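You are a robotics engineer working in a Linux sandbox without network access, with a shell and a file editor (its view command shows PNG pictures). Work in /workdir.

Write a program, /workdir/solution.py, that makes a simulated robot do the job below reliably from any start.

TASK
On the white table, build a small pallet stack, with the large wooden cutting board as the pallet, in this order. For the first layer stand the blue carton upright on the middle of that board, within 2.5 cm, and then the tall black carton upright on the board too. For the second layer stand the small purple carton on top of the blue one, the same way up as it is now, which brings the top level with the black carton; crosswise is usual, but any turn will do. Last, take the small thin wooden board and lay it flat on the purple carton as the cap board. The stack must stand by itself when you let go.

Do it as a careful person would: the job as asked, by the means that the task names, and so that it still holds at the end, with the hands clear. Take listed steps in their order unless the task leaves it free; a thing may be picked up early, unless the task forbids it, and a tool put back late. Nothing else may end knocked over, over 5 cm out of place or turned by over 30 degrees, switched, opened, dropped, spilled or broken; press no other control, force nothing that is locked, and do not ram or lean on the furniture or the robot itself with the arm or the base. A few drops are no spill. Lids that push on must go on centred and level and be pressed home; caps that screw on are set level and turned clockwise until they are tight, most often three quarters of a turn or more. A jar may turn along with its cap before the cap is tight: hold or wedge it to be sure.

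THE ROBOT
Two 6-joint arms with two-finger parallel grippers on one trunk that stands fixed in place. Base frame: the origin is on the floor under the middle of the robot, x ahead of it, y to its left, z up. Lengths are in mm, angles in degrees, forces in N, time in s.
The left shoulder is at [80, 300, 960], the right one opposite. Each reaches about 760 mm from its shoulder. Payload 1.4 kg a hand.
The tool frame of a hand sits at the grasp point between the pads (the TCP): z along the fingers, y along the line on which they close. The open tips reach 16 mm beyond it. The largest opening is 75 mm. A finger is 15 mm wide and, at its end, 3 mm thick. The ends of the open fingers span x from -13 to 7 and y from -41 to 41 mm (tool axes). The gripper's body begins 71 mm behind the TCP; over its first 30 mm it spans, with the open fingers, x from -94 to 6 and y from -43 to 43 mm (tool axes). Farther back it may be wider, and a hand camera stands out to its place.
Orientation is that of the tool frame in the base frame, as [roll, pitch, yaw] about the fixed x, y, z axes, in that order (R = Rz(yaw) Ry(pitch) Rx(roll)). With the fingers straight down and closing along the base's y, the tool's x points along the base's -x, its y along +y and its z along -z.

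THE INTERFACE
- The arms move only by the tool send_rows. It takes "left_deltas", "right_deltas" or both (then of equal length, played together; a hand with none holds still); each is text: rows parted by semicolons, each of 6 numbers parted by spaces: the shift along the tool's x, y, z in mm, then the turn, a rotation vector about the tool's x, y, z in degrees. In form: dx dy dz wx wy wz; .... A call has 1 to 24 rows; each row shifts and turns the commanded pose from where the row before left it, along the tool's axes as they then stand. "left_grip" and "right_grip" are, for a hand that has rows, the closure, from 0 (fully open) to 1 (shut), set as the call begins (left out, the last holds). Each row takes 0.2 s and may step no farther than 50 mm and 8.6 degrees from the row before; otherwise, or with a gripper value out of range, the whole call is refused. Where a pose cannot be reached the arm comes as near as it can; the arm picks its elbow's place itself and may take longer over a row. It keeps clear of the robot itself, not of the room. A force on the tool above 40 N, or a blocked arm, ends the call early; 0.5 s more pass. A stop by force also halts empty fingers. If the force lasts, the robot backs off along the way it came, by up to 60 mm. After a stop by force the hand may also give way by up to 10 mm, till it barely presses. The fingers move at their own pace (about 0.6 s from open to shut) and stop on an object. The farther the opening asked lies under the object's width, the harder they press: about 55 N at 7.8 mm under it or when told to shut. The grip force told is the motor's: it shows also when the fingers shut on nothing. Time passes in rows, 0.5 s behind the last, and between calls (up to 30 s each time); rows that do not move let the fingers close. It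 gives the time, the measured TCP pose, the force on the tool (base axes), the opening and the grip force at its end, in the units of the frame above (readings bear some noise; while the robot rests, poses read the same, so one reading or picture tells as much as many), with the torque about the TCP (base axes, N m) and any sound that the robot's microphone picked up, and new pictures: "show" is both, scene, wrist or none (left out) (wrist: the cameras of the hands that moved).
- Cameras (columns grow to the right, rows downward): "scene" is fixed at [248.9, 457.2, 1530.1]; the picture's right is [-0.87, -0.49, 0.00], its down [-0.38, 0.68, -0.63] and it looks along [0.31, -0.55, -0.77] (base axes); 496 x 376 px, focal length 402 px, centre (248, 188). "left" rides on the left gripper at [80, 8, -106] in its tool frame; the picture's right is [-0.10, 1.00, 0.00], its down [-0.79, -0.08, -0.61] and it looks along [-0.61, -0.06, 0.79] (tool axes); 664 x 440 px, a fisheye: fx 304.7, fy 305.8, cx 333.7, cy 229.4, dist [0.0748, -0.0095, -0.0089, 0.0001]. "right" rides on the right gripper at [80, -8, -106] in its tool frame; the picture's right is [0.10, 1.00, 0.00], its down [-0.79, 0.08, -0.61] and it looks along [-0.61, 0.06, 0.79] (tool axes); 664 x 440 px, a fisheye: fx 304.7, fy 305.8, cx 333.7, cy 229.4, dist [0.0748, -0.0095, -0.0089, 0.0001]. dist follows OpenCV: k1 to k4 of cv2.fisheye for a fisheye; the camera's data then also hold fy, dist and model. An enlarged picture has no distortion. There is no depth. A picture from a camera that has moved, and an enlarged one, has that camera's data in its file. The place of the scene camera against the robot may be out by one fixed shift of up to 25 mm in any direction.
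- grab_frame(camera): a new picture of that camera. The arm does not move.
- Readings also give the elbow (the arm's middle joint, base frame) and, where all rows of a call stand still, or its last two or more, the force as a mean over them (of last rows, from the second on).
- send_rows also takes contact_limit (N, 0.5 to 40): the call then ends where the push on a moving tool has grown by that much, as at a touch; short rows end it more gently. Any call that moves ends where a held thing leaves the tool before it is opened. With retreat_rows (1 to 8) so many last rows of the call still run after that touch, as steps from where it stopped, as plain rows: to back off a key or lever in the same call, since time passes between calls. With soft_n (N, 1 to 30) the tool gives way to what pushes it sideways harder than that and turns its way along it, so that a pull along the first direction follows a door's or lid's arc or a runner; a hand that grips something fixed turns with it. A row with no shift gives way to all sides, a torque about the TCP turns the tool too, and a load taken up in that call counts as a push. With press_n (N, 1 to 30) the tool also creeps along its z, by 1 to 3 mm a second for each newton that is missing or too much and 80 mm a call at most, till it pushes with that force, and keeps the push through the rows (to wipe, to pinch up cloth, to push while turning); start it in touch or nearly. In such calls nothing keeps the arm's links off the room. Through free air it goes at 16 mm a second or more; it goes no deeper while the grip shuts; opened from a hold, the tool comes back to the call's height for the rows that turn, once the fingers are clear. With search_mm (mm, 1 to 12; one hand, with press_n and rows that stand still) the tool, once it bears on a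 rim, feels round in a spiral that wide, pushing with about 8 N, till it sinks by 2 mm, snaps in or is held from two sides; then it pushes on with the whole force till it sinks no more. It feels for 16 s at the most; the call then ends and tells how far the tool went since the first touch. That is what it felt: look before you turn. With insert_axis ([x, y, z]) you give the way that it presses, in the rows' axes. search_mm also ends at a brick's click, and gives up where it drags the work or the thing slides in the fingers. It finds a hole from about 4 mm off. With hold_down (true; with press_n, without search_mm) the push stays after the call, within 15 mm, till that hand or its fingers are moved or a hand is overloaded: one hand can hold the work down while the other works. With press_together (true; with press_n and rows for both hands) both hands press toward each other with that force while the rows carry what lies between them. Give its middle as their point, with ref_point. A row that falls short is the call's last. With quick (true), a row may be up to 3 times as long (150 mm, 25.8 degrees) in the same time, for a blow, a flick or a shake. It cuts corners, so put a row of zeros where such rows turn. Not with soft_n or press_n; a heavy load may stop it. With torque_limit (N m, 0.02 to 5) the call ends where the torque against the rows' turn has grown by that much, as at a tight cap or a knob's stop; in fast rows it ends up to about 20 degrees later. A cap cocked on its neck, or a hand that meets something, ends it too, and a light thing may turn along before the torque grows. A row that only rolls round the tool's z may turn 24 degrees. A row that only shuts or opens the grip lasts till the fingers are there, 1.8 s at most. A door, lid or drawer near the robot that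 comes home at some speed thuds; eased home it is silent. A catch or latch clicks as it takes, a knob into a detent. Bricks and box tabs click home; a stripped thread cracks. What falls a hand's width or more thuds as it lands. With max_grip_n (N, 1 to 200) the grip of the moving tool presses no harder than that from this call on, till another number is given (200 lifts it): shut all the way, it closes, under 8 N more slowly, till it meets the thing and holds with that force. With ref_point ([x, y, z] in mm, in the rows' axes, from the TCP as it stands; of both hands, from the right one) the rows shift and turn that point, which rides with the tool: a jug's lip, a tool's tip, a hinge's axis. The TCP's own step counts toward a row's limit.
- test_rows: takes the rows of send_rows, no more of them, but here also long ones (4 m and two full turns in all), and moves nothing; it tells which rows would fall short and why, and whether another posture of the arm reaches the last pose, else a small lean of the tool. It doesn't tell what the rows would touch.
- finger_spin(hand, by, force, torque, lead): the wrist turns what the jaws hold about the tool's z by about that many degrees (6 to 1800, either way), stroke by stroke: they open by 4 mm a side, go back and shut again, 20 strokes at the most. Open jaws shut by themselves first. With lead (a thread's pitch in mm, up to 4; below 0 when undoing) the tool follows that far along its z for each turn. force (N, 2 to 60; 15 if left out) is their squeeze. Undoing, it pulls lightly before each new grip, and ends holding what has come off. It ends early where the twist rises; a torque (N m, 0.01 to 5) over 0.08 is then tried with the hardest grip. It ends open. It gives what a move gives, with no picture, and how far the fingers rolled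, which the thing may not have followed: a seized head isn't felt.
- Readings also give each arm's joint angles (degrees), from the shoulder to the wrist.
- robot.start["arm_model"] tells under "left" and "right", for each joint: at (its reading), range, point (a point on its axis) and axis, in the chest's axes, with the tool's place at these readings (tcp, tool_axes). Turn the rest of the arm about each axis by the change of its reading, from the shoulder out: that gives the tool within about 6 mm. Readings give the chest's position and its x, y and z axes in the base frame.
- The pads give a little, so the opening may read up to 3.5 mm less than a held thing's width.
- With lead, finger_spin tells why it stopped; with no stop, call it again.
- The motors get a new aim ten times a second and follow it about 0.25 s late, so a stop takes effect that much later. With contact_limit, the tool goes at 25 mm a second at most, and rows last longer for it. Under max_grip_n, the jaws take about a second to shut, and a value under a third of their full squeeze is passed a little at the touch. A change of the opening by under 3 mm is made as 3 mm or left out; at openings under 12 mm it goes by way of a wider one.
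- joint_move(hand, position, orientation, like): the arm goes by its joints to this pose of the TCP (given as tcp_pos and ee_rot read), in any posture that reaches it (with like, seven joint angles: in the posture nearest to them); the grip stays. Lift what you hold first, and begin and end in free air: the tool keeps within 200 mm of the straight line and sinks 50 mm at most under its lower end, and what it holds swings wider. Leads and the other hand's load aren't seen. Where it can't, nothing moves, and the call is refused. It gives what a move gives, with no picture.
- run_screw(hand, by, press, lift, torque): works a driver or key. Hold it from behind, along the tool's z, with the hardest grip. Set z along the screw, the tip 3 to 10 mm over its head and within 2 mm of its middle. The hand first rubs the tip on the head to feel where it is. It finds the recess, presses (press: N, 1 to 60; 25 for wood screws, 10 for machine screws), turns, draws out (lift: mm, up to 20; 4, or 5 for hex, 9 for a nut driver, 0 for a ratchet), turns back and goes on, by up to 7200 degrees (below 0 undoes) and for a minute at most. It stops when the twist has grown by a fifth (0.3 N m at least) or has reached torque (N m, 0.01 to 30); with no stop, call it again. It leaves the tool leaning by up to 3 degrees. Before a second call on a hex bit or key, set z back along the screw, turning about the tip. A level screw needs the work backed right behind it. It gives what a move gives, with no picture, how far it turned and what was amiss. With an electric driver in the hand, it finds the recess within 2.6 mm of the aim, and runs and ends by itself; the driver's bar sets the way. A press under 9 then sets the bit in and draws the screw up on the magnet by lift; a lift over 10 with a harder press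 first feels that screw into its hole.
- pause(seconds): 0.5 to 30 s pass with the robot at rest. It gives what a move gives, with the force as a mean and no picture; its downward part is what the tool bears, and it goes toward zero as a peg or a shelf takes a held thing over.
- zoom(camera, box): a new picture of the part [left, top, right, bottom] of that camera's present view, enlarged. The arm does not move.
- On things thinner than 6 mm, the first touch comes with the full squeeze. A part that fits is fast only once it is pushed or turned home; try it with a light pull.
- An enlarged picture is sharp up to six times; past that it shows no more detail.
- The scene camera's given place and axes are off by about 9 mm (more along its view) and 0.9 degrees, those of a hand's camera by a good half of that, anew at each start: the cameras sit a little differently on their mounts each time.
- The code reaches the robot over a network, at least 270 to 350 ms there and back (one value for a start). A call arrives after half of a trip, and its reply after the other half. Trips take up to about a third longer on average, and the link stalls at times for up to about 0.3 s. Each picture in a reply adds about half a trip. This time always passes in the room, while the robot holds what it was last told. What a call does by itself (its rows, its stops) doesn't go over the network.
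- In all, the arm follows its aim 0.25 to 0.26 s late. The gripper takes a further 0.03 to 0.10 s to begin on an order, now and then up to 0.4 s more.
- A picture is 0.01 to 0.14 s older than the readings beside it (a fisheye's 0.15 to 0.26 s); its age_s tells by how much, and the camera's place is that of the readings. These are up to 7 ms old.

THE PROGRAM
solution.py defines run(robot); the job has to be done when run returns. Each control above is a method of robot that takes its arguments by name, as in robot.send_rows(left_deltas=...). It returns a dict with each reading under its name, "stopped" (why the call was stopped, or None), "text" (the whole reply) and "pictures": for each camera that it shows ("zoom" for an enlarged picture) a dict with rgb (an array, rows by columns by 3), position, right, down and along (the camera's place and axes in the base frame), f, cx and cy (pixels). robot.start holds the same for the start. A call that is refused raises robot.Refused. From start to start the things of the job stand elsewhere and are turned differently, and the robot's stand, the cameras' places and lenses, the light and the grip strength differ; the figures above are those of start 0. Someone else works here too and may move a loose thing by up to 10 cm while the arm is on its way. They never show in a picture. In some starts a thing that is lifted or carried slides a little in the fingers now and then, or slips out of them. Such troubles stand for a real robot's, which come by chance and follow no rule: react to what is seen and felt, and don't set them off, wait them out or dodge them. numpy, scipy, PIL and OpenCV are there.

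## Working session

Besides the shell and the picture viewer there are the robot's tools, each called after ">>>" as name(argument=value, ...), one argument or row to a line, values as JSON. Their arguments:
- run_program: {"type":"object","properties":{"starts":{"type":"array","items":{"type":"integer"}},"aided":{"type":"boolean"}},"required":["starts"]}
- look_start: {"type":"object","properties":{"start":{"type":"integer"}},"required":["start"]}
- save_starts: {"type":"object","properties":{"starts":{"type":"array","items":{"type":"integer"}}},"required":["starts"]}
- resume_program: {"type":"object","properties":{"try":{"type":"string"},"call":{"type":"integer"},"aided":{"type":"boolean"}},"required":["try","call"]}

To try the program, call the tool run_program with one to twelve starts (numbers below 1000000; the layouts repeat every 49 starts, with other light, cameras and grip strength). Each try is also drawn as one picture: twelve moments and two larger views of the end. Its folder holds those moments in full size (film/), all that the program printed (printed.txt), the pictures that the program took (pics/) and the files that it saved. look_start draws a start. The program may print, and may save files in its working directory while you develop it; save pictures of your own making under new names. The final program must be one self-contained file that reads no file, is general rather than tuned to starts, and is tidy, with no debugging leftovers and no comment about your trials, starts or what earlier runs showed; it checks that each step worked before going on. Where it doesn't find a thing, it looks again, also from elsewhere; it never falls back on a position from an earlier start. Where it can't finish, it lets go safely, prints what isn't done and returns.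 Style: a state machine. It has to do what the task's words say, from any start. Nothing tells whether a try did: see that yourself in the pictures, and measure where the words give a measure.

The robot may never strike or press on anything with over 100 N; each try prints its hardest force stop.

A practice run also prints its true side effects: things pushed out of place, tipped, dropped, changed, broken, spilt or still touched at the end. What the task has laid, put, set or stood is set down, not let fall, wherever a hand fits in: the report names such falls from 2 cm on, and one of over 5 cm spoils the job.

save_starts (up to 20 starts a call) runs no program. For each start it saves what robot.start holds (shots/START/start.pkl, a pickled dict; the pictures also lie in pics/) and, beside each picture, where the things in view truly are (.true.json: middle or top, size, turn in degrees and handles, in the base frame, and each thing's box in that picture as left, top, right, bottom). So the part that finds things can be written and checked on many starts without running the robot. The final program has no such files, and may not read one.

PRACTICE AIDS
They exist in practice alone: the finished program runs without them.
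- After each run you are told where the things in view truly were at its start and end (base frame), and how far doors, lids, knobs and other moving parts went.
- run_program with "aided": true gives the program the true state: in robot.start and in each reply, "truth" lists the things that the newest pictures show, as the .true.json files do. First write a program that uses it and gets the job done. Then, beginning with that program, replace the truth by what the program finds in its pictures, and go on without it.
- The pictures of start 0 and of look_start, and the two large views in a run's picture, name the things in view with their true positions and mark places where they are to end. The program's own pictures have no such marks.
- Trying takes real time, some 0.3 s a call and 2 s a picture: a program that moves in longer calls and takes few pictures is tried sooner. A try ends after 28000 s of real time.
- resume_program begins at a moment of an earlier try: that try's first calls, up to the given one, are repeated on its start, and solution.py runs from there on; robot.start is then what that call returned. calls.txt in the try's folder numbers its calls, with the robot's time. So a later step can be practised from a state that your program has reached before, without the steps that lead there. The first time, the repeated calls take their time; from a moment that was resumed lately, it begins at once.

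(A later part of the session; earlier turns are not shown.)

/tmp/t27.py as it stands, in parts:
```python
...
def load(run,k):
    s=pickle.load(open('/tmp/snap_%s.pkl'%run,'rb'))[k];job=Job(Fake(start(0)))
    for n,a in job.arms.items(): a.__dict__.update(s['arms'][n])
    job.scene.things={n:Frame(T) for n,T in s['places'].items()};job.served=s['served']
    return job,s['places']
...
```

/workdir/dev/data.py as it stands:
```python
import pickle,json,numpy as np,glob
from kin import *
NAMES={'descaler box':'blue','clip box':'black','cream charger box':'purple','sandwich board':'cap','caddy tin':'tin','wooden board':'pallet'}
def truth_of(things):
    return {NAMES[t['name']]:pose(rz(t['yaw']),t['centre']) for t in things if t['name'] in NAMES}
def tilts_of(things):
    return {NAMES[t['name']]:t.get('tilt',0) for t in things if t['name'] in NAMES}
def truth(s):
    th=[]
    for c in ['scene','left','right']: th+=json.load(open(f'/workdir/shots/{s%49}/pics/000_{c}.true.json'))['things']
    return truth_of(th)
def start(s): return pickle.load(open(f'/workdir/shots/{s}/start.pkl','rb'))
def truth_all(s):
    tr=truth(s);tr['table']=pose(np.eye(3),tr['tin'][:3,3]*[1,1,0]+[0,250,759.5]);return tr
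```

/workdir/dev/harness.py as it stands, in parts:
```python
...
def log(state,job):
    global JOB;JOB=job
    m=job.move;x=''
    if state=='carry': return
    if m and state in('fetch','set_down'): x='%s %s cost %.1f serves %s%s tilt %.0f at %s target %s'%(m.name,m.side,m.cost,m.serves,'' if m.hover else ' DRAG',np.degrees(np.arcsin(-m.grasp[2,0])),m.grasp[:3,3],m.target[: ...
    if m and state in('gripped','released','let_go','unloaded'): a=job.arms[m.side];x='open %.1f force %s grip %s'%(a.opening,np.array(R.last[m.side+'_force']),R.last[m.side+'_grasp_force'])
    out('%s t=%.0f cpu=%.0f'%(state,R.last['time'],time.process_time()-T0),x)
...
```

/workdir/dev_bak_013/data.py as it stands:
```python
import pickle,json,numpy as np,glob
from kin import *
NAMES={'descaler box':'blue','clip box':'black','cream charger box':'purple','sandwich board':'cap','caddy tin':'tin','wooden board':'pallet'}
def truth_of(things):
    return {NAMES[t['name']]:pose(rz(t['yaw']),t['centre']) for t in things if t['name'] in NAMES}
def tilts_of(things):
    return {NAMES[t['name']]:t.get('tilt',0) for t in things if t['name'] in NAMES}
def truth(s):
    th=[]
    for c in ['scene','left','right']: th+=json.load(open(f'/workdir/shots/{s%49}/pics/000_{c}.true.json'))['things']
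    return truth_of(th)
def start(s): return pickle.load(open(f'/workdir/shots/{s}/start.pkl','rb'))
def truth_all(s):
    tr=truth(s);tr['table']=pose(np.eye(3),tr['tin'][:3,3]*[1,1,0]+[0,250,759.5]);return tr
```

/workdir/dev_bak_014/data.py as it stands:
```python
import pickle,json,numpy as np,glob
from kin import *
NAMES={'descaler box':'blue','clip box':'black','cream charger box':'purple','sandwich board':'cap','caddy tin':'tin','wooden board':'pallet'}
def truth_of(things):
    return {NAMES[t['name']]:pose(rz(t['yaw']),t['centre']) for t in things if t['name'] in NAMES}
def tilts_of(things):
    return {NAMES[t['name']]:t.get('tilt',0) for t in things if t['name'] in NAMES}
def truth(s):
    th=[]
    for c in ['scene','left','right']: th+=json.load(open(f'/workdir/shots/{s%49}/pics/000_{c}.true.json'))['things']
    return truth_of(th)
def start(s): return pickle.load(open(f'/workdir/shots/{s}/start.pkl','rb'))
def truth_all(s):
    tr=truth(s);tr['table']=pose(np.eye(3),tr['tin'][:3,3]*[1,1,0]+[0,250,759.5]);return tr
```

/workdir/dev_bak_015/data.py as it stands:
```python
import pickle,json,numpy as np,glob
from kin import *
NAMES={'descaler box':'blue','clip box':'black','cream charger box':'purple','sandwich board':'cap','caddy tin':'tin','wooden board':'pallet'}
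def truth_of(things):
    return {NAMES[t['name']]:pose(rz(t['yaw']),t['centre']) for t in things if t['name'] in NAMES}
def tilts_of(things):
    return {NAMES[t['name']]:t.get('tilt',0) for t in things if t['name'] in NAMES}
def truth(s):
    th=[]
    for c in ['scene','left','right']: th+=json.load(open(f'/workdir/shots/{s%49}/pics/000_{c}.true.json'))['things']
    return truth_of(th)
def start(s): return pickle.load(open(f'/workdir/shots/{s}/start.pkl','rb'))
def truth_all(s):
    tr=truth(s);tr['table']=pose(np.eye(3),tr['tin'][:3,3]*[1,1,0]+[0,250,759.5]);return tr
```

```bash
cd /workdir; for s in 37 17; do echo "=== $s"; grep -E '!!|STOP|stopped|SOUND|dev|^(fetch|aim|search|set_down|lower|withdraw|recover)' runs/015_start$s/trace.txt | cut -c1-220; done
```

```text
=== 37
fetch t=68 cpu=21 blue left cost 6.8 serves None tilt 60 at [ 0.  0. 39.] target [557.3 -98.4 839. ]
STOPPED stopped in row 4 (left hand): the force on the tool passed its limit at 61 N (the readings are from after the stop); the commanded pose is now the measured one
stopped stopped in row 4 (left hand): the force on the tool passed its limit at 61 N (the readings are from after the stop); the commanded pose is now the measured one t=99 cpu=22 
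recover t=99 cpu=22 
   dev [31] 19 mm 2.1 deg
fetch t=102 cpu=28 blue left cost 6.9 serves None tilt 60 at [ 0.  0. 39.] target [556.9 -98.2 839. ]
STOPPED stopped in row 6 (left hand): the force on the tool passed its limit at 40 N (the readings are from after the stop); the commanded pose is now the measured one
stopped stopped in row 6 (left hand): the force on the tool passed its limit at 40 N (the readings are from after the stop); the commanded pose is now the measured one t=112 cpu=28 
recover t=112 cpu=28 
   dev [35] 27 mm 3.2 deg
stopped the left hand is held back t=114 cpu=28 
recover t=114 cpu=28 
   dev [36] 31 mm 3.9 deg
stopped the left hand is held back t=116 cpu=28 
recover t=116 cpu=28 
   dev [37] 25 mm 3.2 deg
fetch t=118 cpu=31 blue left cost 6.9 serves None tilt 60 at [ 0.  0. 39.] target [556.7 -98.  838.9]
   dev [40] 11 mm 1.5 deg
STOPPED stopped in row 2 (left hand): the force on the tool passed its limit at 40 N (the readings are from after the stop); the commanded pose is now the measured one
stopped stopped in row 2 (left hand): the force on the tool passed its limit at 40 N (the readings are from after the stop); the commanded pose is now the measured one t=132 cpu=33 
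recover t=132 cpu=33 
   dev [47] 11 mm 1.2 deg
fetch t=135 cpu=36 blue left cost 6.9 serves None tilt 60 at [ 0.  0. 39.] target [556.8 -98.  838.9]
   dev [50] 12 mm 1.7 deg
   dev [53] 12 mm 1.3 deg
STOPPED stopped in row 4 (left hand): the force on the tool passed its limit at 40 N (the readings are from after the stop); the commanded pose is now the measured one
stopped stopped in row 4 (left hand): the force on the tool passed its limit at 40 N (the readings are from after the stop); the commanded pose is now the measured one t=146 cpu=37 
recover t=146 cpu=37 
   dev [55] 19 mm 1.9 deg
fetch t=149 cpu=40 blue left cost 6.9 serves None tilt 60 at [ 0.  0. 39.] target [556.9 -97.9 838.9]
   dev [58] 21 mm 2.5 deg
STOPPED stopped in row 1 (left hand): the force on the tool passed its limit at 40 N (the readings are from after the stop); the commanded pose is now the measured one
stopped stopped in row 1 (left hand): the force on the tool passed its limit at 40 N (the readings are from after the stop); the commanded pose is now the measured one t=156 cpu=41 
recover t=156 cpu=41 
fetch t=160 cpu=44 blue left cost 6.8 serves None tilt 60 at [ 0.  0. 39.] target [556.8 -97.9 838.9]
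   dev [66] 10 mm 1.7 deg
   dev [67] 12 mm 1.5 deg
   dev [70] 13 mm 2.1 deg
fetch t=178 cpu=70 blue left cost 10.7 serves None tilt 60 at [-10.   0.  23.] target [558.  -97.9 838.9]
   dev [74] 23 mm 2.5 deg
fetch t=210 cpu=87 black right cost 16.6 serves blue tilt 70 at [ 0.   0.  48.5] target [ 482.  -403.8  862.4]
   dev [79] 17 mm 0.9 deg
   dev [82] 11 mm 1.6 deg
aim t=319 cpu=97 
set_down t=411 cpu=128 black right cost 14.6 serves blue tilt 70 at [-1.8  0.8 51. ] target [ 482.  -403.8  862.4]
fetch t=434 cpu=134 blue left cost 2.9 serves None tilt 70 at [ 0.  0. 23.] target [557.7 -98.3 839. ]
   dev [258] 13 mm 1.7 deg
   dev [259] 16 mm 2.1 deg
   dev [260] 19 mm 2.5 deg
   dev [261] 15 mm 1.4 deg
   dev [264] 19 mm 2.3 deg
   dev [265] 16 mm 1.9 deg
   dev [266] 21 mm 2.4 deg
   dev [267] 19 mm 2.3 deg
aim t=564 cpu=149 
set_down t=605 cpu=161 blue left cost 1.3 serves None tilt 69 at [-8.   0.3 10.6] target [558.  -98.8 839. ]
fetch t=630 cpu=172 black right cost 9.0 serves None tilt 60 at [ 0.   0.  48.5] target [481.4 -14.7 876.2]
aim t=728 cpu=184 
aim t=798 cpu=208 
set_down t=812 cpu=215 black right cost 8.5 serves None tilt 55 at [ 1.8 -0.4 60.3] target [481.5 -15.4 876.1]
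fetch t=836 cpu=223 purple right cost 6.4 serves None tilt 30 at [0. 0. 6.] target [557.5 -96.2 939. ]
set_down t=886 cpu=228 purple right cost 6.4 serves None tilt 30 at [0. 0. 6.] target [ 498.5 -291.5  794.8]
fetch t=908 cpu=236 purple right cost 7.0 serves None tilt 30 at [0. 0. 6.] target [557.3 -93.9 939.6]
aim t=951 cpu=239 
set_down t=986 cpu=250 purple right cost 6.4 serves None tilt 28 at [ 3.3 -0.4  6.3] target [557.3 -94.  939.8]
fetch t=1009 cpu=256 cap right cost 4.8 serves None tilt 0 at [-73. -22.   0.] target [554.5 -94.6 979.4]
  !! [551] cap moved [ 670. -370.  885.] -> [ 671. -370.  889.] yaw 0->0 tilt 5
aim t=1082 cpu=265 
set_down t=1124 cpu=279 cap right cost 2.8 serves None tilt 0 at [-74.8 -21.1  -0.1] target [554.6 -94.9 979.4]
withdraw t=1147 cpu=284 
=== 17
fetch t=67 cpu=30 black left cost 13.6 serves blue tilt 60 at [ 0.   0.  48.5] target [668.7 133.6 862.5]
aim t=168 cpu=40 
set_down t=221 cpu=64 black left cost 12.0 serves blue tilt 60 at [-1.8 -0.4 49.8] target [668.7 133.6 862.5]
fetch t=244 cpu=71 blue left cost 2.1 serves None tilt 30 at [ 0.  0. 23.] target [477.1 -46.4 839.1]
aim t=297 cpu=79 
set_down t=320 cpu=86 blue left cost 0.9 serves None tilt 30 at [-2.4  0.3 27.3] target [478.2 -45.7 838.8]
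fetch t=341 cpu=96 black left cost 11.5 serves None tilt 60 at [ 0.   0.  48.5] target [382.8  16.  876.5]
aim t=414 cpu=106 
set_down t=457 cpu=121 black left cost 9.7 serves None tilt 60 at [-1.4 -0.6 48.8] target [383.7  16.1 876.2]
   dev [236] 44 mm 7.4 deg
stopped the left hand is held back t=475 cpu=125 
recover t=475 cpu=125 
aim t=479 cpu=126 
aim t=494 cpu=134 
   dev [249] 19 mm 3.2 deg
aim t=508 cpu=139 
   dev [252] 15 mm 3.2 deg
aim t=516 cpu=143 
   dev [255] 12 mm 3.5 deg
   dev [258] 16 mm 3.8 deg
aim t=529 cpu=149 
aim t=537 cpu=154 
aim t=561 cpu=163 
aim t=570 cpu=168 
set_down t=589 cpu=176 black left cost 11.2 serves None tilt 65 at [-1.6  0.8 43.7] target [383.2  15.8 876.6]
   dev [296] 38 mm 6.2 deg
stopped the left hand is held back t=608 cpu=179 
recover t=608 cpu=179 
aim t=612 cpu=181 
   dev [300] 12 mm 2.2 deg
   dev [303] 20 mm 4.7 deg
aim t=626 cpu=188 
   dev [306] 10 mm 1.5 deg
aim t=634 cpu=192 
   dev [309] 17 mm 3.3 deg
   dev [312] 12 mm 2.1 deg
   dev [321] 16 mm 2.7 deg
   dev [324] 21 mm 3.0 deg
aim t=671 cpu=201 
   dev [327] 29 mm 4.0 deg
stopped the left hand is held back t=676 cpu=201 
recover t=676 cpu=201 
aim t=681 cpu=202 
   dev [334] 20 mm 2.3 deg
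aim t=694 cpu=206 
aim t=701 cpu=207 
aim t=707 cpu=209 
set_down t=712 cpu=210 black left cost 1.1 serves black tilt 79 at [-0.1  0.5 41.3] target [663.8 130.8 862.4]
fetch t=733 cpu=219 black left cost 11.2 serves None tilt 60 at [ 0.   0.  48.5] target [383.   15.7 876.6]
aim t=784 cpu=225 
set_down t=827 cpu=240 black left cost 9.8 serves None tilt 60 at [-1.3 -0.8 48. ] target [383.7  16.  876.3]
   dev [414] 53 mm 9.6 deg
stopped the left hand is held back t=845 cpu=243 
recover t=845 cpu=243 
aim t=849 cpu=244 
aim t=858 cpu=249 
set_down t=872 cpu=255 black left cost 12.1 serves None tilt 65 at [-1.6  1.2 33.1] target [384.   16.1 876.5]
   dev [432] 49 mm 8.8 deg
stopped the left hand is held back t=886 cpu=257 
recover t=886 cpu=257 
aim t=890 cpu=258 
aim t=921 cpu=269 
   dev [454] 10 mm 2.7 deg
   dev [457] 22 mm 4.3 deg
aim t=940 cpu=275 
   dev [460] 21 mm 5.1 deg
stopped the left hand is held back t=947 cpu=278 
recover t=947 cpu=278 
aim t=951 cpu=280 
   dev [464] 14 mm 2.8 deg
   dev [467] 13 mm 3.1 deg
   dev [470] 10 mm 1.8 deg
   dev [473] 10 mm 2.0 deg
   dev [476] 11 mm 2.1 deg
   dev [479] 25 mm 4.2 deg
stopped the left hand is held back t=987 cpu=291 
recover t=987 cpu=291 
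aim t=991 cpu=292 
   dev [483] 25 mm 3.8 deg
stopped the left hand is held back t=999 cpu=295 
recover t=999 cpu=295 
aim t=1002 cpu=297 
   dev [487] 24 mm 3.7 deg
   dev [490] 37 mm 6.6 deg
stopped the left hand is held back t=1014 cpu=301 
recover t=1014 cpu=301 
aim t=1017 cpu=303 
aim t=1050 cpu=318 
set_down t=1092 cpu=331 black left cost 12.9 serves None tilt 89 at [ 3.7  0.5 38.1] target [572.2  -7.8 876.9]
fetch t=1115 cpu=343 purple right cost 7.9 serves None tilt 60 at [-10.   0.   6.] target [476.1 -48.4 940.3]
aim t=1174 cpu=349 
set_down t=1230 cpu=366 purple right cost 5.5 serves None tilt 56 at [-8.9 -0.1  1.9] target [476.  -48.3 940. ]
fetch t=1265 cpu=377 cap right cost 3.8 serves None tilt 0 at [-73.  44.   0.] target [478.8 -49.2 979.4]
  !! [671] cap moved [ 570. -370.  885.] -> [ 571. -370.  889.] yaw 0->0 tilt 5
aim t=1359 cpu=390 
set_down t=1414 cpu=408 cap right cost 1.6 serves None tilt 0 at [-74.8  43.9   0.1] target [479.1 -49.1 979.6]
withdraw t=1437 cpu=412 
```

```bash
cd /workdir; for s in 26 4; do echo "=== $s"; grep -E '!!|STOP|stopped|SOUND|dev|^(fetch|aim|search|set_down|lower|withdraw|recover)' runs/015_start$s/trace.txt | cut -c1-220; done; cat tools/calls.py tools/pics.py tools/hand.py
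```

```text
=== 26
fetch t=68 cpu=24 blue left cost 4.3 serves None tilt 60 at [-10.   0.  23.] target [584.6 -96.8 838.9]
STOPPED stopped in row 5 (left hand): the arm was blocked; the commanded pose is now the measured one
stopped stopped in row 5 (left hand): the arm was blocked; the commanded pose is now the measured one t=135 cpu=28 
recover t=135 cpu=28 
   dev [51] 12 mm 1.8 deg
aim t=138 cpu=29 
   dev [54] 11 mm 2.1 deg
   dev [66] 10 mm 1.6 deg
set_down t=172 cpu=39 blue left cost 1.3 serves None tilt 58 at [-10.9   0.2  22.2] target [586.2 -95.4 838.8]
   dev [77] 10 mm 2.1 deg
fetch t=200 cpu=51 black left cost 12.8 serves None tilt 60 at [ 0.   0.  48.5] target [482.6 -50.7 876.3]
aim t=311 cpu=64 
set_down t=336 cpu=73 black left cost 11.0 serves None tilt 60 at [ 0.4 -0.7 47.2] target [482.9 -49.8 876.2]
fetch t=358 cpu=86 purple right cost 10.2 serves None tilt 50 at [ 0.  0. 17.] target [ 587.8 -100.2  939. ]
aim t=436 cpu=93 
set_down t=489 cpu=112 purple right cost 8.2 serves None tilt 52 at [-1.1  0.3 19.5] target [ 586.9 -101.9  939.2]
fetch t=514 cpu=122 cap right cost 7.3 serves None tilt 0 at [-73.  44.   0.] target [ 587.9 -102.4  979.2]
  !! [317] cap moved [ 620. -270.  886.] -> [ 622. -270.  892.] yaw 0->0 tilt 10
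aim t=619 cpu=139 
set_down t=655 cpu=149 cap right cost 3.8 serves None tilt -0 at [-75.7  45.4   0. ] target [ 586.8 -102.5  979.6]
withdraw t=679 cpu=153 
=== 4
fetch t=69 cpu=36 blue left cost 9.6 serves None tilt 70 at [ 0.  0. 39.] target [628.9 -99.4 838.9]
STOPPED stopped in row 5 (left hand): the held thing left the tool; the commanded pose is now the measured one
stopped stopped in row 5 (left hand): the held thing left the tool; the commanded pose is now the measured one t=142 cpu=39 
recover t=142 cpu=39 
fetch t=146 cpu=62 blue left cost 7.5 serves None tilt 70 at [ 0.  0. 39.] target [ 629.3 -100.1  839. ]
aim t=199 cpu=66 
set_down t=255 cpu=83 blue left cost 1.4 serves None tilt 70 at [-1.1  0.4 39.2] target [ 629.3 -100.1  839.1]
fetch t=281 cpu=94 black left cost 66.4 serves None tilt 60 at [ 0.   0.  48.5] target [517.8 -84.9 876.4]
aim t=353 cpu=103 
set_down t=402 cpu=117 black left cost 64.8 serves None tilt 59 at [-0.4 -0.1 52.7] target [517.5 -84.2 876.5]
fetch t=426 cpu=133 purple right cost 11.7 serves purple DRAG tilt -10 at [-42.   0.   6.] target [ 437.6 -393.7  794.3]
fetch t=517 cpu=142 purple right cost 8.9 serves None tilt 50 at [ 0.  0. 17.] target [629.9 -99.5 939.1]
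aim t=583 cpu=148 
aim t=636 cpu=171 
set_down t=661 cpu=182 purple right cost 8.9 serves None tilt 46 at [-1.5 -0.2 25.3] target [629.4 -98.4 939. ]
fetch t=692 cpu=199 cap right cost 4.4 serves None tilt 0 at [-73.  44.   0.] target [628.  -98.2 979.2]
  !! [360] cap moved [ 620. -370.  885.] -> [ 620. -371.  889.] yaw 0->0 tilt 5
aim t=800 cpu=228 
aim t=837 cpu=242 
aim t=846 cpu=247 
set_down t=864 cpu=256 cap right cost 3.8 serves None tilt -0 at [-70.8  47.3  -0. ] target [627.8 -97.6 979.1]
withdraw t=895 cpu=268 
import sys;sys.path.insert(0,'/workdir/dev')
from replay import *
from data import truth_of
d=rundir(sys.argv[1]);L=pickle.load(open(d+'/log.pkl','rb'))
np.set_printoptions(precision=1,suppress=True,linewidth=220)
for i in range(int(sys.argv[2]),min(len(L),int(sys.argv[3])+1)):
    n,k,r=L[i]
    if 'time' not in r: print(i,n);continue
    s=sys.argv[4]
    x=''
    if r.get('truth') and len(sys.argv)>5:
        t=truth_of(r['truth'])
        x=' '.join('%s %s lean %.1f yaw %.0f'%(m,t[m][:3,3],lean_of(t[m]),yaw_of(t[m])) for m in sys.argv[5:] if m in t)
    print(i,'t%.0f'%r['time'],'rows',k.get(s+'_deltas','').count(';')+1,'g',k.get(s+'_grip',''),np.array(r[s+'_tcp_pos']),'F',np.array(r[s+'_force']),'o',r[s+'_opening'],r[s+'_grasp_force'],r['stopped'] or '',x)
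import sys;sys.path.insert(0,'/workdir/dev')
from replay import *
d=rundir(sys.argv[1]);L=pickle.load(open(d+'/log.pkl','rb'))
ims=[]
for a in sys.argv[2:]:
    i=int(a.rstrip('lrsz'));r=unpack(L[i][2])
    for k,p in r['pictures'].items():
        if a[-1].isdigit() or k[0]==a[-1]:
            im=p['rgb'][:,:,::-1].copy();cv2.putText(im,'%d %s'%(i,k),(5,20),0,.7,(0,255,255),2);ims.append(im)
cv2.imwrite('/workdir/view/a.png',mont(ims,2 if len(ims)<=6 else 3))
import sys;sys.path.insert(0,'/workdir/dev')
from replay import *
np.set_printoptions(precision=1,suppress=True,linewidth=200)
import harness,p4_arm
R=Replay(rundir(sys.argv[1]));job=Job(R);lo=int(sys.argv[2]);hi=int(sys.argv[3])
p6_scene.DEBUG=lambda *a:None
def log(state,job): 
    if R.i>=lo: print(R.i,state)
p7_job.LOG=log
def note(arm,call,d,a):
    if R.i>=lo:
        room=job.planner.room(arm.side,job.scene.places())
        print(R.i,'hand',arm.hand()[:3,3],'read',arm.reading[:3,3],'q',arm.q,'due',call[-1],'d %.1f'%d,'gap now %.1f'%room.arm_gap(arm.q[None],arm.opening)[0],'planned',room.arm_gap(call,arm.opening),'surplus',arm.surplus)
    if R.i>=hi: raise End()
p4_arm.NOTE=note
try: job.run()
except End: pass
```

```bash
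cd /workdir; python3 tools/calls.py 015_start37 20 80 left blue black | cut -c1-200; head -30 runs/015_start37/trace.txt | cut -c1-250
```

```text
20 t52 rows 1 g  [ 300.3  480.8 1020.8] F [1.6 1.8 0.6] o 74.9 0.0  blue [735.  74. 825.] lean 0.0 yaw 0 black [508. 110. 862.] lean 0.0 yaw -77
21 t54 rows 1 g  [ 300.3  480.8 1020.8] F [1.9 1.1 0.9] o 74.9 0.1  blue [735.  74. 825.] lean 0.0 yaw 0 black [508. 110. 862.] lean 0.0 yaw -77
22 t57 rows 1 g  [ 300.2  480.8 1020.7] F [1.5 1.2 0.8] o 74.9 0.1  blue [735.  74. 825.] lean 0.0 yaw 0 black [508. 110. 862.] lean 0.0 yaw -77
23 t58 rows 1 g  [ 300.2  480.8 1020.7] F [1.5 2.3 1.2] o 74.9 0.0  blue [735.  74. 825.] lean 0.0 yaw 0 black [508. 110. 862.] lean 0.0 yaw -77
24 t62 rows 1 g  [ 300.1  480.8 1020.7] F [2.2 1.2 1.5] o 74.9 0.1  blue [735.  74. 825.] lean 0.0 yaw 0 black [508. 110. 862.] lean 0.0 yaw -77
25 t63 rows 1 g  [ 300.1  480.8 1020.7] F [1.9 2.  0.1] o 74.9 0.0  blue [735.  74. 825.] lean 0.0 yaw 0 black [508. 110. 862.] lean 0.0 yaw -77
26 t68 rows 1 g  [ 300.   480.9 1020.7] F [0.5 1.6 0.6] o 74.9 0.1  blue [735.  74. 825.] lean 0.0 yaw 0 black [508. 110. 862.] lean 0.0 yaw -77
27 t92 rows 10 g  [ 474.8  513.3 1055.9] F [-4.7 -2.1 -2.5] o 74.9 0.0  blue [735.  74. 825.] lean 0.0 yaw 0 black [508. 110. 862.] lean 0.0 yaw -77
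28 t94 rows 10 g  [ 626.5  393.9 1095.4] F [-7.3 -0.9 -3. ] o 74.9 0.0  blue [735.  74. 825.] lean 0.0 yaw 0 black [508. 110. 862.] lean 0.0 yaw -77
29 t98 rows 12 g  [ 729.6  221.7 1214.7] F [-8.5  2.7 -3.5] o 74.9 0.1  blue [735.  74. 825.] lean 0.0 yaw 0 black [508. 110. 862.] lean 0.0 yaw -77
30 t99 rows 7 g  [ 740.4  210.6 1133.8] F [ 9.6 -2.   1.8] o 74.9 0.1 stopped in row 4 (left hand): the force on the tool passed its limit at 61 N (the readings are from after the stop); the commanded
31 t101 rows 6 g  [ 732.7  215.2 1178. ] F [ 9.3 -2.1  2.7] o 74.9 0.2  blue [735.  74. 825.] lean 0.0 yaw 0 black [508. 110. 862.] lean 0.0 yaw -77
32 t102 rows 1 g  [ 732.8  215.6 1177.7] F [ 3.5 -0.9  0.7] o 74.9 0.0  blue [735.  74. 825.] lean 0.0 yaw 0 black [508. 110. 862.] lean 0.0 yaw -77
33 zoom
34 t112 rows 6 g  [ 745.7  140.7 1075. ] F [ 2.6 -0.2 -2.5] o 74.9 0.2 stopped in row 6 (left hand): the force on the tool passed its limit at 40 N (the readings are from after the stop); the commande
35 t114 rows 5 g  [ 739.3  157.6 1123.1] F [ 9.6 -4.   2.8] o 74.9 0.1  blue [735.  74. 825.] lean 0.0 yaw 0 black [508. 110. 862.] lean 0.0 yaw -77
36 t116 rows 6 g  [ 738.5  152.1 1130.7] F [-8.2  2.9 -2.8] o 74.9 0.2  blue [735.  74. 825.] lean 0.0 yaw 0 black [508. 110. 862.] lean 0.0 yaw -77
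37 t117 rows 3 g  [ 735.9  159.4 1148.3] F [-11.7   2.1  -3.7] o 74.9 0.1  blue [735.  74. 825.] lean 0.0 yaw 0 black [508. 110. 862.] lean 0.0 yaw -77
38 t118 rows 1 g  [ 735.9  159.4 1148.6] F [-6.   1.1 -2.6] o 74.9 0.0  blue [735.  74. 825.] lean 0.0 yaw 0 black [508. 110. 862.] lean 0.0 yaw -77
39 zoom
40 t124 rows 4 g  [ 742.3  132.2 1116.1] F [-13.2   4.6  -5.5] o 74.9 0.1  blue [735.  74. 825.] lean 0.0 yaw 0 black [508. 110. 862.] lean 0.0 yaw -77
41 t125 rows 1 g  [ 742.5  131.8 1121.2] F [-1.9  1.   0.3] o 74.9 0.1  blue [735.  74. 825.] lean 0.0 yaw 0 black [508. 110. 862.] lean 0.0 yaw -77
42 zoom
43 t128 rows 4 g  [ 748.2  103.3 1064.8] F [-23.    8.8  -8.4] o 74.9 0.0  blue [735.  74. 825.] lean 0.0 yaw 0 black [508. 110. 862.] lean 0.0 yaw -77
44 t129 rows 1 g  [ 747.3  103.3 1050.1] F [-35.   12.8 -12.6] o 74.9 0.1  blue [735.  74. 825.] lean 0.0 yaw 0 black [508. 110. 862.] lean 0.0 yaw -77
45 zoom
46 t132 rows 3 g  [ 748.7  102.9 1029.6] F [14.5 -5.2  1.2] o 74.9 0.1 stopped in row 2 (left hand): the force on the tool passed its limit at 40 N (the readings are from after the stop); the commande
47 t134 rows 5 g  [ 746.3  104.8 1061.3] F [13.1 -4.7  1.6] o 74.9 0.1  blue [735.  74. 825.] lean 0.0 yaw 0 black [508. 110. 862.] lean 0.0 yaw -77
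48 t135 rows 1 g  [ 745.7  103.7 1062.5] F [ 8.4 -2.5  2.4] o 74.9 0.1  blue [735.  74. 825.] lean 0.0 yaw 0 black [508. 110. 862.] lean 0.0 yaw -77
49 zoom
50 t141 rows 3 g  [ 741.8   73.1 1064.2] F [-12.3   4.8  -3.3] o 74.9 0.1  blue [735.  74. 825.] lean 0.0 yaw 0 black [508. 110. 862.] lean 0.0 yaw -77
51 t142 rows 1 g  [ 741.9   72.8 1060.7] F [-12.2   5.1  -3.1] o 74.9 0.0  blue [735.  74. 825.] lean 0.0 yaw 0 black [508. 110. 862.] lean 0.0 yaw -77
52 zoom
53 t145 rows 2 g  [ 741.4   69.3 1061.4] F [-31.   11.7  -8.7] o 74.9 0.1  blue [735.  74. 825.] lean 0.0 yaw 0 black [508. 110. 862.] lean 0.0 yaw -77
54 t146 rows 6 g  [737.   70.8 987.3] F [15.  -6.6  0.7] o 74.9 0.0 stopped in row 4 (left hand): the force on the tool passed its limit at 40 N (the readings are from after the stop); the commanded p
55 t148 rows 6 g  [ 737.4   70.3 1032.5] F [-5.   1.9 -2.6] o 74.9 0.1  blue [735.  74. 825.] lean 0.0 yaw 0 black [508. 110. 862.] lean 0.0 yaw -77
56 t149 rows 1 g  [ 737.4   70.3 1032.8] F [-3.6  2.1 -3.9] o 74.9 0.1  blue [735.  74. 825.] lean 0.0 yaw 0 black [508. 110. 862.] lean 0.0 yaw -77
57 zoom
58 t155 rows 3 g  [ 737.3   53.6 1058.5] F [-14.3   6.4  -2.8] o 74.9 0.0  blue [735.  74. 825.] lean 0.0 yaw 0 black [508. 110. 862.] lean 0.0 yaw -77
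59 t156 rows 1 g  [ 735.2   55.2 1004.9] F [ 9.9 -4.2 -0.7] o 74.9 0.1 stopped in row 1 (left hand): the force on the tool passed its limit at 40 N (the readings are from after the stop); the commande
60 t158 rows 5 g  [ 734.4   72.4 1028.6] F [12.6 -5.6  2.4] o 74.9 0.0  blue [735.  74. 825.] lean 0.0 yaw 0 black [508. 110. 862.] lean 0.0 yaw -77
61 t160 rows 1 g  [ 734.4   72.4 1028.3] F [ 9.2 -4.   1.9] o 74.9 0.0  blue [735.  74. 825.] lean 0.0 yaw 0 black [508. 110. 862.] lean 0.0 yaw -77
62 zoom
63 t166 rows 3 g  [ 734.4   64.3 1029.6] F [ 6.1 -1.5  2. ] o 74.9 0.1  blue [735.  74. 825.] lean 0.0 yaw 0 black [508. 110. 862.] lean 0.0 yaw -77
64 t167 rows 1 g  [ 734.6   64.  1031.7] F [ 1.6 -0.2  1.1] o 74.9 0.0  blue [735.  74. 825.] lean 0.0 yaw 0 black [508. 110. 862.] lean 0.0 yaw -77
65 zoom
66 t170 rows 3 g  [ 733.8   56.9 1027.7] F [-7.8  4.1 -0.5] o 74.9 0.1  blue [735.  74. 825.] lean 0.0 yaw 0 black [508. 110. 862.] lean 0.0 yaw -77
67 t172 rows 5 g  [726.3  70.9 952.1] F [0.5 0.7 0.8] o 74.9 0.1  blue [735.  74. 825.] lean 0.0 yaw 0 black [508. 110. 862.] lean 0.0 yaw -77
68 t172 rows 1 g  [726.2  70.9 952.2] F [ 4.5 -2.3  1.6] o 74.9 0.1  blue [735.  74. 825.] lean 0.0 yaw 0 black [508. 110. 862.] lean 0.0 yaw -77
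69 zoom
70 t176 rows 3 g  [722.3  76.  938.5] F [ 3.8 -1.6  0.3] o 74.9 0.0  blue [735.  74. 825.] lean 0.0 yaw 0 black [508. 110. 862.] lean 0.0 yaw -77
71 t177 rows 4 g 0.040000000000000036 [721.3  74.7 934.8] F [ 3.6 -2.   1. ] o 72.1 0.2  blue [735.  74. 825.] lean 0.0 yaw 0 black [508. 110. 862.] lean 0.0 yaw -77
72 t178 rows 1 g  [721.3  74.7 934.7] F [ 3.5 -1.5  1.9] o 72.1 0.1  blue [735.  74. 825.] lean 0.0 yaw 0 black [508. 110. 862.] lean 0.0 yaw -77
73 zoom
74 t205 rows 4 g  [732.6  77.9 951.5] F [ 5.2 -1.   0. ] o 72.1 0.1  blue [735.  74. 825.] lean 0.0 yaw 0 black [508. 110. 862.] lean 0.0 yaw -77
75 t207 rows 4 g  [722.4  71.1 950.3] F [-14.6   6.5  -1.3] o 72.1 0.0  blue [735.  74. 825.] lean 0.0 yaw 0 black [508. 110. 862.] lean 0.0 yaw -77
76 t209 rows 4 g 0.040000000000000036 [721.3  71.4 947.3] F [-7.8  4.2 -0.3] o 72.1 0.1  blue [735.  74. 825.] lean 0.0 yaw 0 black [508. 110. 862.] lean 0.0 yaw -77
77 t210 rows 1 g  [721.3  71.3 947.3] F [-7.8  3.3  0.5] o 72.1 0.1  blue [735.  74. 825.] lean 0.0 yaw 0 black [508. 110. 862.] lean 0.0 yaw -77
78 zoom
79 t230 rows 5 g  [ 737.7  114.  1024.5] F [-8.5  1.7 -2.5] o 72.1 0.0  blue [735.  74. 825.] lean 0.0 yaw 0 black [508. 110. 862.] lean 0.0 yaw -77
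80 t231 rows 1 g  [ 738.4  114.  1016.9] F [ 7.7 -3.   1.5] o 72.1 0.1  blue [735.  74. 825.] lean 0.0 yaw 0 black [508. 110. 862.] lean 0.0 yaw -77
survey t=0 cpu=0 
 views ['0.88', '0.89', '0.89', '0.77', '0.90', '0.92', '0.77', '0.93', '0.88', '0.96', '0.89']
  [26] pal 715/753(-1,0,-0,1) blu 362/384(2,1,-0,-0) bla 549/675(-1,1,1,1) pur 307/337(-1,-1,-0,-0) tin 125/186(0,-1,0,0) cap 413/464(1,-1,-0,-0)  
choose t=68 cpu=14 
fetch t=68 cpu=21 blue left cost 6.8 serves None tilt 60 at [ 0.  0. 39.] target [557.3 -98.4 839. ]
STOPPED stopped in row 4 (left hand): the force on the tool passed its limit at 61 N (the readings are from after the stop); the commanded pose is now the measured one
stopped stopped in row 4 (left hand): the force on the tool passed its limit at 61 N (the readings are from after the stop); the commanded pose is now the measured one t=99 cpu=22 
recover t=99 cpu=22 
   dev [31] 19 mm 2.1 deg
  [33]   
choose t=102 cpu=22 
fetch t=102 cpu=28 blue left cost 6.9 serves None tilt 60 at [ 0.  0. 39.] target [556.9 -98.2 839. ]
STOPPED stopped in row 6 (left hand): the force on the tool passed its limit at 40 N (the readings are from after the stop); the commanded pose is now the measured one
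stopped stopped in row 6 (left hand): the force on the tool passed its limit at 40 N (the readings are from after the stop); the commanded pose is now the measured one t=112 cpu=28 
recover t=112 cpu=28 
   dev [35] 27 mm 3.2 deg
stopped the left hand is held back t=114 cpu=28 
recover t=114 cpu=28 
   dev [36] 31 mm 3.9 deg
stopped the left hand is held back t=116 cpu=28 
recover t=116 cpu=28 
   dev [37] 25 mm 3.2 deg
  [39]   
choose t=118 cpu=29 
fetch t=118 cpu=31 blue left cost 6.9 serves None tilt 60 at [ 0.  0. 39.] target [556.7 -98.  838.9]
   dev [40] 11 mm 1.5 deg
  [42]   
  [45]   
STOPPED stopped in row 2 (left hand): the force on the tool passed its limit at 40 N (the readings are from after the stop); the commanded pose is now the measured one
stopped stopped in row 2 (left hand): the force on the tool passed its limit at 40 N (the readings are from after the stop); the commanded pose is now the measured one t=132 cpu=33 
```

```bash
cd /workdir; timeout 550 python3 tools/hand.py 015_start37 22 75 | cut -c1-330
```

```text
22 hand [ 350.2  -20.3 1019.1] read [ 350.2  -20.3 1019.1] q [ 49.6  21.9  69.9  74.6 116.5  61.4] due [ 49.8  21.7  70.1  74.4 116.9  61.5] d 1.0 gap now 36.7 planned [43.  43.  43.  43.  42.7 41.2 39.9 38.8 38.1 37.8 37.7 37.6] surplus [-0.1  0.  -0.1  0.1 -0.1  0. ]
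24 hand [ 519.9 -171.  1059.1] read [ 519.9 -171.  1059.1] q [13.7 16.1 76.9 42.6 82.3 -8.1] due [13.8 16.1 76.7 42.8 82.1 -8. ] d 1.3 gap now 43.0 planned [36.7 36.7 36.6 36.9 37.7 39.3 42.  43.  43.  43.  43.  43.  43.  43.  43. ] surplus [ 0.  -0.   0.  -0.   0.1  0. ]
26 hand [ 299.5 -479.9 1019.6] read [ 299.5 -479.9 1019.6] q [-49.8   1.2  96.3  76.9  52.5 -80.6] due [-49.8   1.3  96.1  77.   52.4 -80.9] d 0.6 gap now 41.5 planned [43.  43.  43.  43.  43.  43.  43.  43.  43.  43.  42.7 40.6 39.1 38.2 37.8 37.8 38.8 40.8 41.6] surplus [ 0.   0.  -0.1  0.  -0.1  0.1]
26 choose
26 fetch
27 hand [ 459.6  516.2 1045.7] read [ 474.8  513.3 1055.9] q [-31.1  18.   72.8  53.6  67.6 -51.6] due [-31.1  17.9  73.   53.4  67.6 -51.7] d 0.3 gap now 46.9 planned [46.9 46.9 46.9 46.9 46.9 46.9 46.9 46.9 46.9 46.9] surplus [-0.   0.  -0.  -0.  -0.1 -0.1]
28 hand [ 616.1  405.4 1079.4] read [ 626.5  393.9 1095.4] q [ -9.8  32.9  50.9  41.7  81.7 -26.6] due [ -9.7  32.9  50.9  42.   81.8 -26.2] d 1.7 gap now 46.8 planned [46.9 46.8 46.8 46.8 46.8 46.8 46.8 46.8 46.8 46.8] surplus [ 0.  -0.   0.1 -0.1 -0.  -0.1]
29 hand [ 734.1  236.1 1191.6] read [ 729.6  221.7 1214.7] q [ 10.9  50.   23.3  16.6 106.2  -4.2] due [ 10.9  50.3  23.1  17.6 106.3  -4.4] d 6.2 gap now 46.8 planned [46.8 46.8 46.8 46.8 46.8 46.8 46.8 46.8 46.8 46.8 46.8 46.8] surplus [ 0.1 -0.   0.   0.1 -0.   0.2]
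Interrupted: stopped in row 4 (left hand): the force on the tool passed its limit at 61 N (the readings are from after the stop); the commanded pose is now the measured one
30 stopped stopped in row 4 (left hand): the force on the tool passed its limit at 61 N (the readings are from after the stop); the commanded pose is now the measured one
30 recover
31 hand [ 735.3  230.3 1155.4] read [ 732.7  215.2 1178. ] q [ 11.5  49.6  28.5  16.7 106.9  -3.5] due [ 11.4  50.9  28.7  17.3 106.5  -3.5] d 19.2 gap now 46.8 planned [46.8 46.8 46.8 46.8 46.8 46.8] surplus [0. 0. 0. 0. 0. 0.]
33 choose
33 fetch
Interrupted: stopped in row 6 (left hand): the force on the tool passed its limit at 40 N (the readings are from after the stop); the commanded pose is now the measured one
34 stopped stopped in row 6 (left hand): the force on the tool passed its limit at 40 N (the readings are from after the stop); the commanded pose is now the measured one
34 recover
35 hand [ 741.2  174.5 1100.8] read [ 739.3  157.6 1123.1] q [ 15.5  52.5  32.2  14.2 106.6   4.9] due [ 15.6  55.1  30.9  16.  106.7   4.8] d 27.4 gap now 46.7 planned [46.7 46.7 46.7 46.7 46.7] surplus [0. 0. 0. 0. 0. 0.]
Interrupted: the left hand is held back
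35 stopped the left hand is held back
35 recover
36 hand [ 741.1  168.8 1108.2] read [ 738.5  152.1 1130.7] q [ 15.9  51.8  33.2  12.5 106.7   5.8] due [ 16.   54.8  31.3  15.3 106.5   5.9] d 31.1 gap now 46.7 planned [46.7 46.7 46.7 46.7 46.7 46.7] surplus [0. 0. 0. 0. 0. 0.]
Interrupted: the left hand is held back
36 stopped the left hand is held back
36 recover
37 hand [ 739.   175.7 1125.6] read [ 735.9  159.4 1148.3] q [ 15.4  50.4  33.1  12.3 106.7   4.9] due [ 15.5  52.5  32.2  14.2 106.6   4.9] d 24.9 gap now 46.7 planned [46.7 46.7 46.7] surplus [0. 0. 0. 0. 0. 0.]
39 choose
39 fetch
40 hand [ 745.2  149.3 1093.4] read [ 742.3  132.2 1116.1] q [ 17.3  54.   32.4  11.3 107.1   8.8] due [ 17.2  56.1  29.6  13.4 106.8   9.1] d 11.2 gap now 46.7 planned [46.7 46.7 46.7 46.7] surplus [ 0.   1.  -0.4  1.1 -0.1 -0. ]
43 hand [ 750.1  121.6 1042.3] read [ 748.2  103.3 1064.8] q [ 19.   59.9  29.3  12.8 106.6  13. ] due [ 19.   61.7  26.3  14.6 107.   13.4] d 4.8 gap now 46.7 planned [46.7 46.7 46.7 46.7] surplus [-0.   1.1 -0.9  1.1 -0.1  0.2]
Interrupted: stopped in row 2 (left hand): the force on the tool passed its limit at 40 N (the readings are from after the stop); the commanded pose is now the measured one
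46 stopped stopped in row 2 (left hand): the force on the tool passed its limit at 40 N (the readings are from after the stop); the commanded pose is now the measured one
46 recover
47 hand [ 747.9  123.2 1039. ] read [ 746.3  104.8 1061.3] q [ 18.9  58.9  31.5  12.2 106.6  13.1] due [ 19.   60.1  30.9  12.9 106.6  13. ] d 11.1 gap now 46.7 planned [46.7 46.7 46.7 46.7 46.7] surplus [0. 0. 0. 0. 0. 0.]
49 choose
49 fetch
50 hand [ 744.7   91.5 1041.3] read [ 741.8   73.1 1064.2] q [ 21.1  59.9  30.1  11.4 106.1  16.9] due [ 21.   62.4  26.6  14.1 106.1  17.1] d 12.2 gap now 46.7 planned [46.7 46.7 46.7] surplus [-0.   0.3 -0.1  0.1 -0.  -0. ]
53 hand [ 744.3   87.8 1038.5] read [ 741.4   69.3 1061.4] q [ 21.3  60.7  28.8  12.4 105.8  17.8] due [ 21.4  63.1  25.6  14.5 106.   17.9] d 11.7 gap now 46.7 planned [46.7 46.7] surplus [-0.1  1.1 -1.1  1.2 -0.   0.1]
Interrupted: stopped in row 4 (left hand): the force on the tool passed its limit at 40 N (the readings are from after the stop); the commanded pose is now the measured one
54 stopped stopped in row 4 (left hand): the force on the tool passed its limit at 40 N (the readings are from after the stop); the commanded pose is now the measured one
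54 recover
55 hand [ 738.8   89.5 1010.4] read [ 737.4   70.3 1032.5] q [ 21.5  61.   31.3  13.6 106.5  16.7] due [ 21.5  62.4  31.5  13.8 106.3  16.6] d 19.4 gap now 40.2 planned [34.4 35.3 36.4 37.5 38.4 38.7] surplus [0. 0. 0. 0. 0. 0.]
57 choose
57 fetch
58 hand [ 740.5   72.2 1035.5] read [ 737.3   53.6 1058.5] q [ 22.4  61.4  27.9  12.9 105.6  19.5] due [ 22.4  64.1  25.4  15.1 106.   19.4] d 20.6 gap now 46.7 planned [42.8 46.7 46.7] surplus [-0.   0.3  0.   0.  -0.2 -0.1]
Interrupted: stopped in row 1 (left hand): the force on the tool passed its limit at 40 N (the readings are from after the stop); the commanded pose is now the measured one
59 stopped stopped in row 1 (left hand): the force on the tool passed its limit at 40 N (the readings are from after the stop); the commanded pose is now the measured one
59 recover
60 hand [ 735.4   91.7 1006.7] read [ 734.4   72.4 1028.6] q [ 21.4  59.9  33.4  13.7 106.5  17.2] due [ 21.7  61.5  31.2  13.9 106.3  17.3] d 6.1 gap now 36.0 planned [41.1 40.6 40.1 39.9 40. ] surplus [ 0.   0.1 -0.5  0.1  0.1 -0. ]
62 choose
62 fetch
63 hand [ 735.7   82.3 1007.1] read [ 734.4   64.3 1029.6] q [ 21.8  60.5  32.5  13.6 105.9  19.2] due [ 22.2  63.   27.6  14.8 106.1  19.1] d 8.7 gap now 40.0 planned [38.8 44.2 46.8] surplus [ 0.1  0.4 -0.5  0.  -0.   0. ]
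66 hand [ 735.3   74.9 1005.2] read [ 733.8   56.9 1027.7] q [ 22.3  61.6  30.8  14.3 105.7  19.5] due [ 22.3  63.6  26.4  15.1 106.   19.5] d 9.7 gap now 42.2 planned [43.  46.7 46.7] surplus [ 0.3  1.1 -1.1  0.7  0.   0. ]
67 hand [724.   90.9 932.2] read [726.3  70.9 952.1] q [ 22.4  66.   31.3  19.1 107.9  12.8] due [ 22.3  68.5  25.1  21.4 107.7  12.9] d 12.0 gap now 19.0 planned [42.9 42.1 34.5 28.1 25.7] surplus [ 0.3  1.1 -1.1  0.8  0.1  0. ]
70 hand [716.4 100.  913.8] read [722.3  76.  938.5] q [ 22.3  67.   30.6  21.6 108.2  11.6] due [ 22.3  69.5  24.9  22.7 108.   11.6] d 12.9 gap now 9.4 planned [16.4 17.6 18.1] surplus [ 0.2  1.1 -1.1  1.1 -0.2  0.1]
73 choose
73 fetch
74 hand [722.3 102.3 925.8] read [732.6  77.9 951.5] q [ 22.5  66.3  32.7  15.6 111.5  12.8] due [ 22.5  67.1  27.9  17.  111.6  12.5] d 22.5 gap now 17.5 planned [ 6.2 14.  21.8 25. ] surplus [ 0.   1.9 -1.1  0.5 -0.2  0. ]
75 hand [711.7  96.  925.6] read [722.4  71.1 950.3] q [ 22.9  66.4  30.1  21.2 109.5  12.3] due [ 23.   69.5  24.   23.5 109.3  12.5] d 6.6 gap now 5.9 planned [18.8 21.4 14.4 11.2] surplus [ 0.   1.1 -1.1  0.4 -0.  -0. ]
```

```bash
cd /workdir; cat > /tmp/f1.py <<'E'
import sys;sys.path.insert(0,'/workdir/dev')
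from replay import *
import glob
np.set_printoptions(precision=1,suppress=True,linewidth=220)
L=pickle.load(open('runs/015_start37/log.pkl','rb'))
print(L[30][2]['text']);print(L[30][1])
D=[]
for d in sorted(glob.glob('runs/01[345]_*')):
    L=pickle.load(open(d+'/log.pkl','rb'))
    for i,(n,k,r) in enumerate(L):
        if n=='send_rows':
            for s in SIDES:
                if s+'_deltas' in k and k[s+'_deltas']!=STILL:
                    q=np.delete(r[s+'_joint angles'],2);D.append((q[2],np.linalg.norm(r[s+'_force']),r[s+'_opening']>65 or r[s+'_grasp_force']<2,bool(r['stopped']),*q))
                    if r['stopped'] and 'left the tool' not in r['stopped']: print(d,i,q,r['stopped'][:90])
D=np.array(D);pickle.dump(D,open('/tmp/D.pkl','wb'))
for lo in range(15,100,5):
    for e in (1,0):
        m=(D[:,0]>=lo)&(D[:,0]<lo+5)&(D[:,2]==e)
        if m.any(): print(lo,'empty' if e else 'load ',m.sum(),np.percentile(D[m,1],[50,90,99,100]),end=' | ')
    print()
E
python3 /tmp/f1.py
```

```text
time: 99.1
left_tcp_pos: [740.4, 210.6, 1133.8]
left_ee_rot: [148.2, 78.8, 152.9]
left_force: [9.6, -2.0, 1.8]
left_torque: [0.01, 0.15, -0.02]
left_opening: 74.9
left_grasp_force: 0.1
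left_joint angles: [11.7, 52.8, 0.0, 28.1, 19.0, 106.6, -3.1]
left_elbow: [286.2, 252.8, 1118.9]
right_tcp_pos: [299.3, -479.5, 1019.4]
right_ee_rot: [179.8, 38.0, -147.4]
right_force: [0.8, 0.1, -1.5]
right_torque: [-0.01, 0.01, 0.02]
right_opening: 74.9
right_grasp_force: 0.0
right_joint angles: [-49.9, 1.1, 0.0, 96.4, 76.9, 52.4, -80.6]
right_elbow: [76.1, -319.0, 1224.1]
left joints allow a turn about the tool's z of: [110.0, -120.0]
chest position: [0.0, -0.1, 960.2]
chest axes: [[1.0, 0.0, 0.0], [0.0, 1.0, 0.0], [0.0, 0.0, 1.0]]
stops so far: 1, the hardest at 61 N
stopped in row 4 (left hand): the force on the tool passed its limit at 61 N (the readings are from after the stop); the commanded pose is now the measured one
{'left_deltas': '3.824 -2.651 0.739 0.162 0.410 -0.090;14.583 -7.667 2.254 0.438 1.778 -0.003;19.636 -14.498 3.964 0.898 1.951 -0.608;28.177 -16.289 5.352 0.961 2.917 -0.402;20.214 -13.914 4.163 0.801 1.982 -0.520;14.118 -9.400 2.999 0.525 1.377 -0.339;5.060 -3.300 1.123 0.181 0.492 -0.117'}
runs/015_start26 50 [ 20.3  56.8  67.5  -7.4 106.5   8.8] stopped in row 5 (left hand): the arm was blocked; the commanded pose is now the measured 
runs/015_start37 30 [ 11.7  52.8  28.1  19.  106.6  -3.1] stopped in row 4 (left hand): the force on the tool passed its limit at 61 N (the readings
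runs/015_start37 34 [ 16.5  58.   28.7  17.1 106.3   6.9] stopped in row 6 (left hand): the force on the tool passed its limit at 40 N (the readings
runs/015_start37 46 [ 19.   62.2  29.4  14.4 106.6  13.2] stopped in row 2 (left hand): the force on the tool passed its limit at 40 N (the readings
runs/015_start37 54 [ 21.6  64.4  31.   15.5 106.6  16. ] stopped in row 4 (left hand): the force on the tool passed its limit at 40 N (the readings

20 empty 1 [9.6 9.6 9.6 9.6] | 
25 empty 10 [14.6 26.8 33.5 34.3] | 25 load  2 [5.2 7.9 8.5 8.6] | 
30 empty 37 [ 8.9 15.4 17.6 18.2] | 30 load  7 [ 5.  10.7 15.5 16. ] | 
35 empty 22 [ 7.8 17.  18.2 18.4] | 35 load  35 [ 8.5 14.1 18.8 20.3] | 
40 empty 21 [ 7.8 14.2 17.  17.6] | 40 load  20 [ 9.9 17.  18.5 18.8] | 
45 empty 48 [ 7.4 12.4 16.  17.5] | 45 load  56 [ 6.3 15.1 17.3 17.8] | 
50 empty 80 [ 5.6 11.4 14.6 15. ] | 50 load  86 [ 6.  11.4 15.4 16.5] | 
55 empty 86 [ 5.1 10.2 13.5 14.4] | 55 load  82 [ 7.3 11.  15.3 16.8] | 
60 empty 113 [ 5.8 10.9 13.7 14.8] | 60 load  82 [ 6.9 11.3 16.6 16.8] | 
65 empty 198 [ 5.   9.6 12.5 13.4] | 65 load  139 [ 5.6 10.7 13.9 15.3] | 
70 empty 232 [ 4.8  9.1 11.6 12. ] | 70 load  132 [ 5.6 10.  13.7 14. ] | 
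75 empty 300 [ 4.7  8.4 10.8 11.9] | 75 load  129 [ 5.2  9.9 13.3 13.4] | 
80 empty 220 [ 4.4  7.5 10.2 10.6] | 80 load  90 [ 4.2  8.8 12.2 13.7] | 
85 empty 275 [ 3.7  6.7  9.8 10.2] | 85 load  58 [ 6.1  8.9 12.4 12.5] | 
90 empty 220 [ 3.6  6.3  8.5 10. ] | 90 load  86 [ 4.9  8.5 10.5 11.6] | 
95 empty 331 [3.3 5.5 8.3 9.3] | 95 load  87 [ 4.8  7.8 11.2 11.3] | 
```

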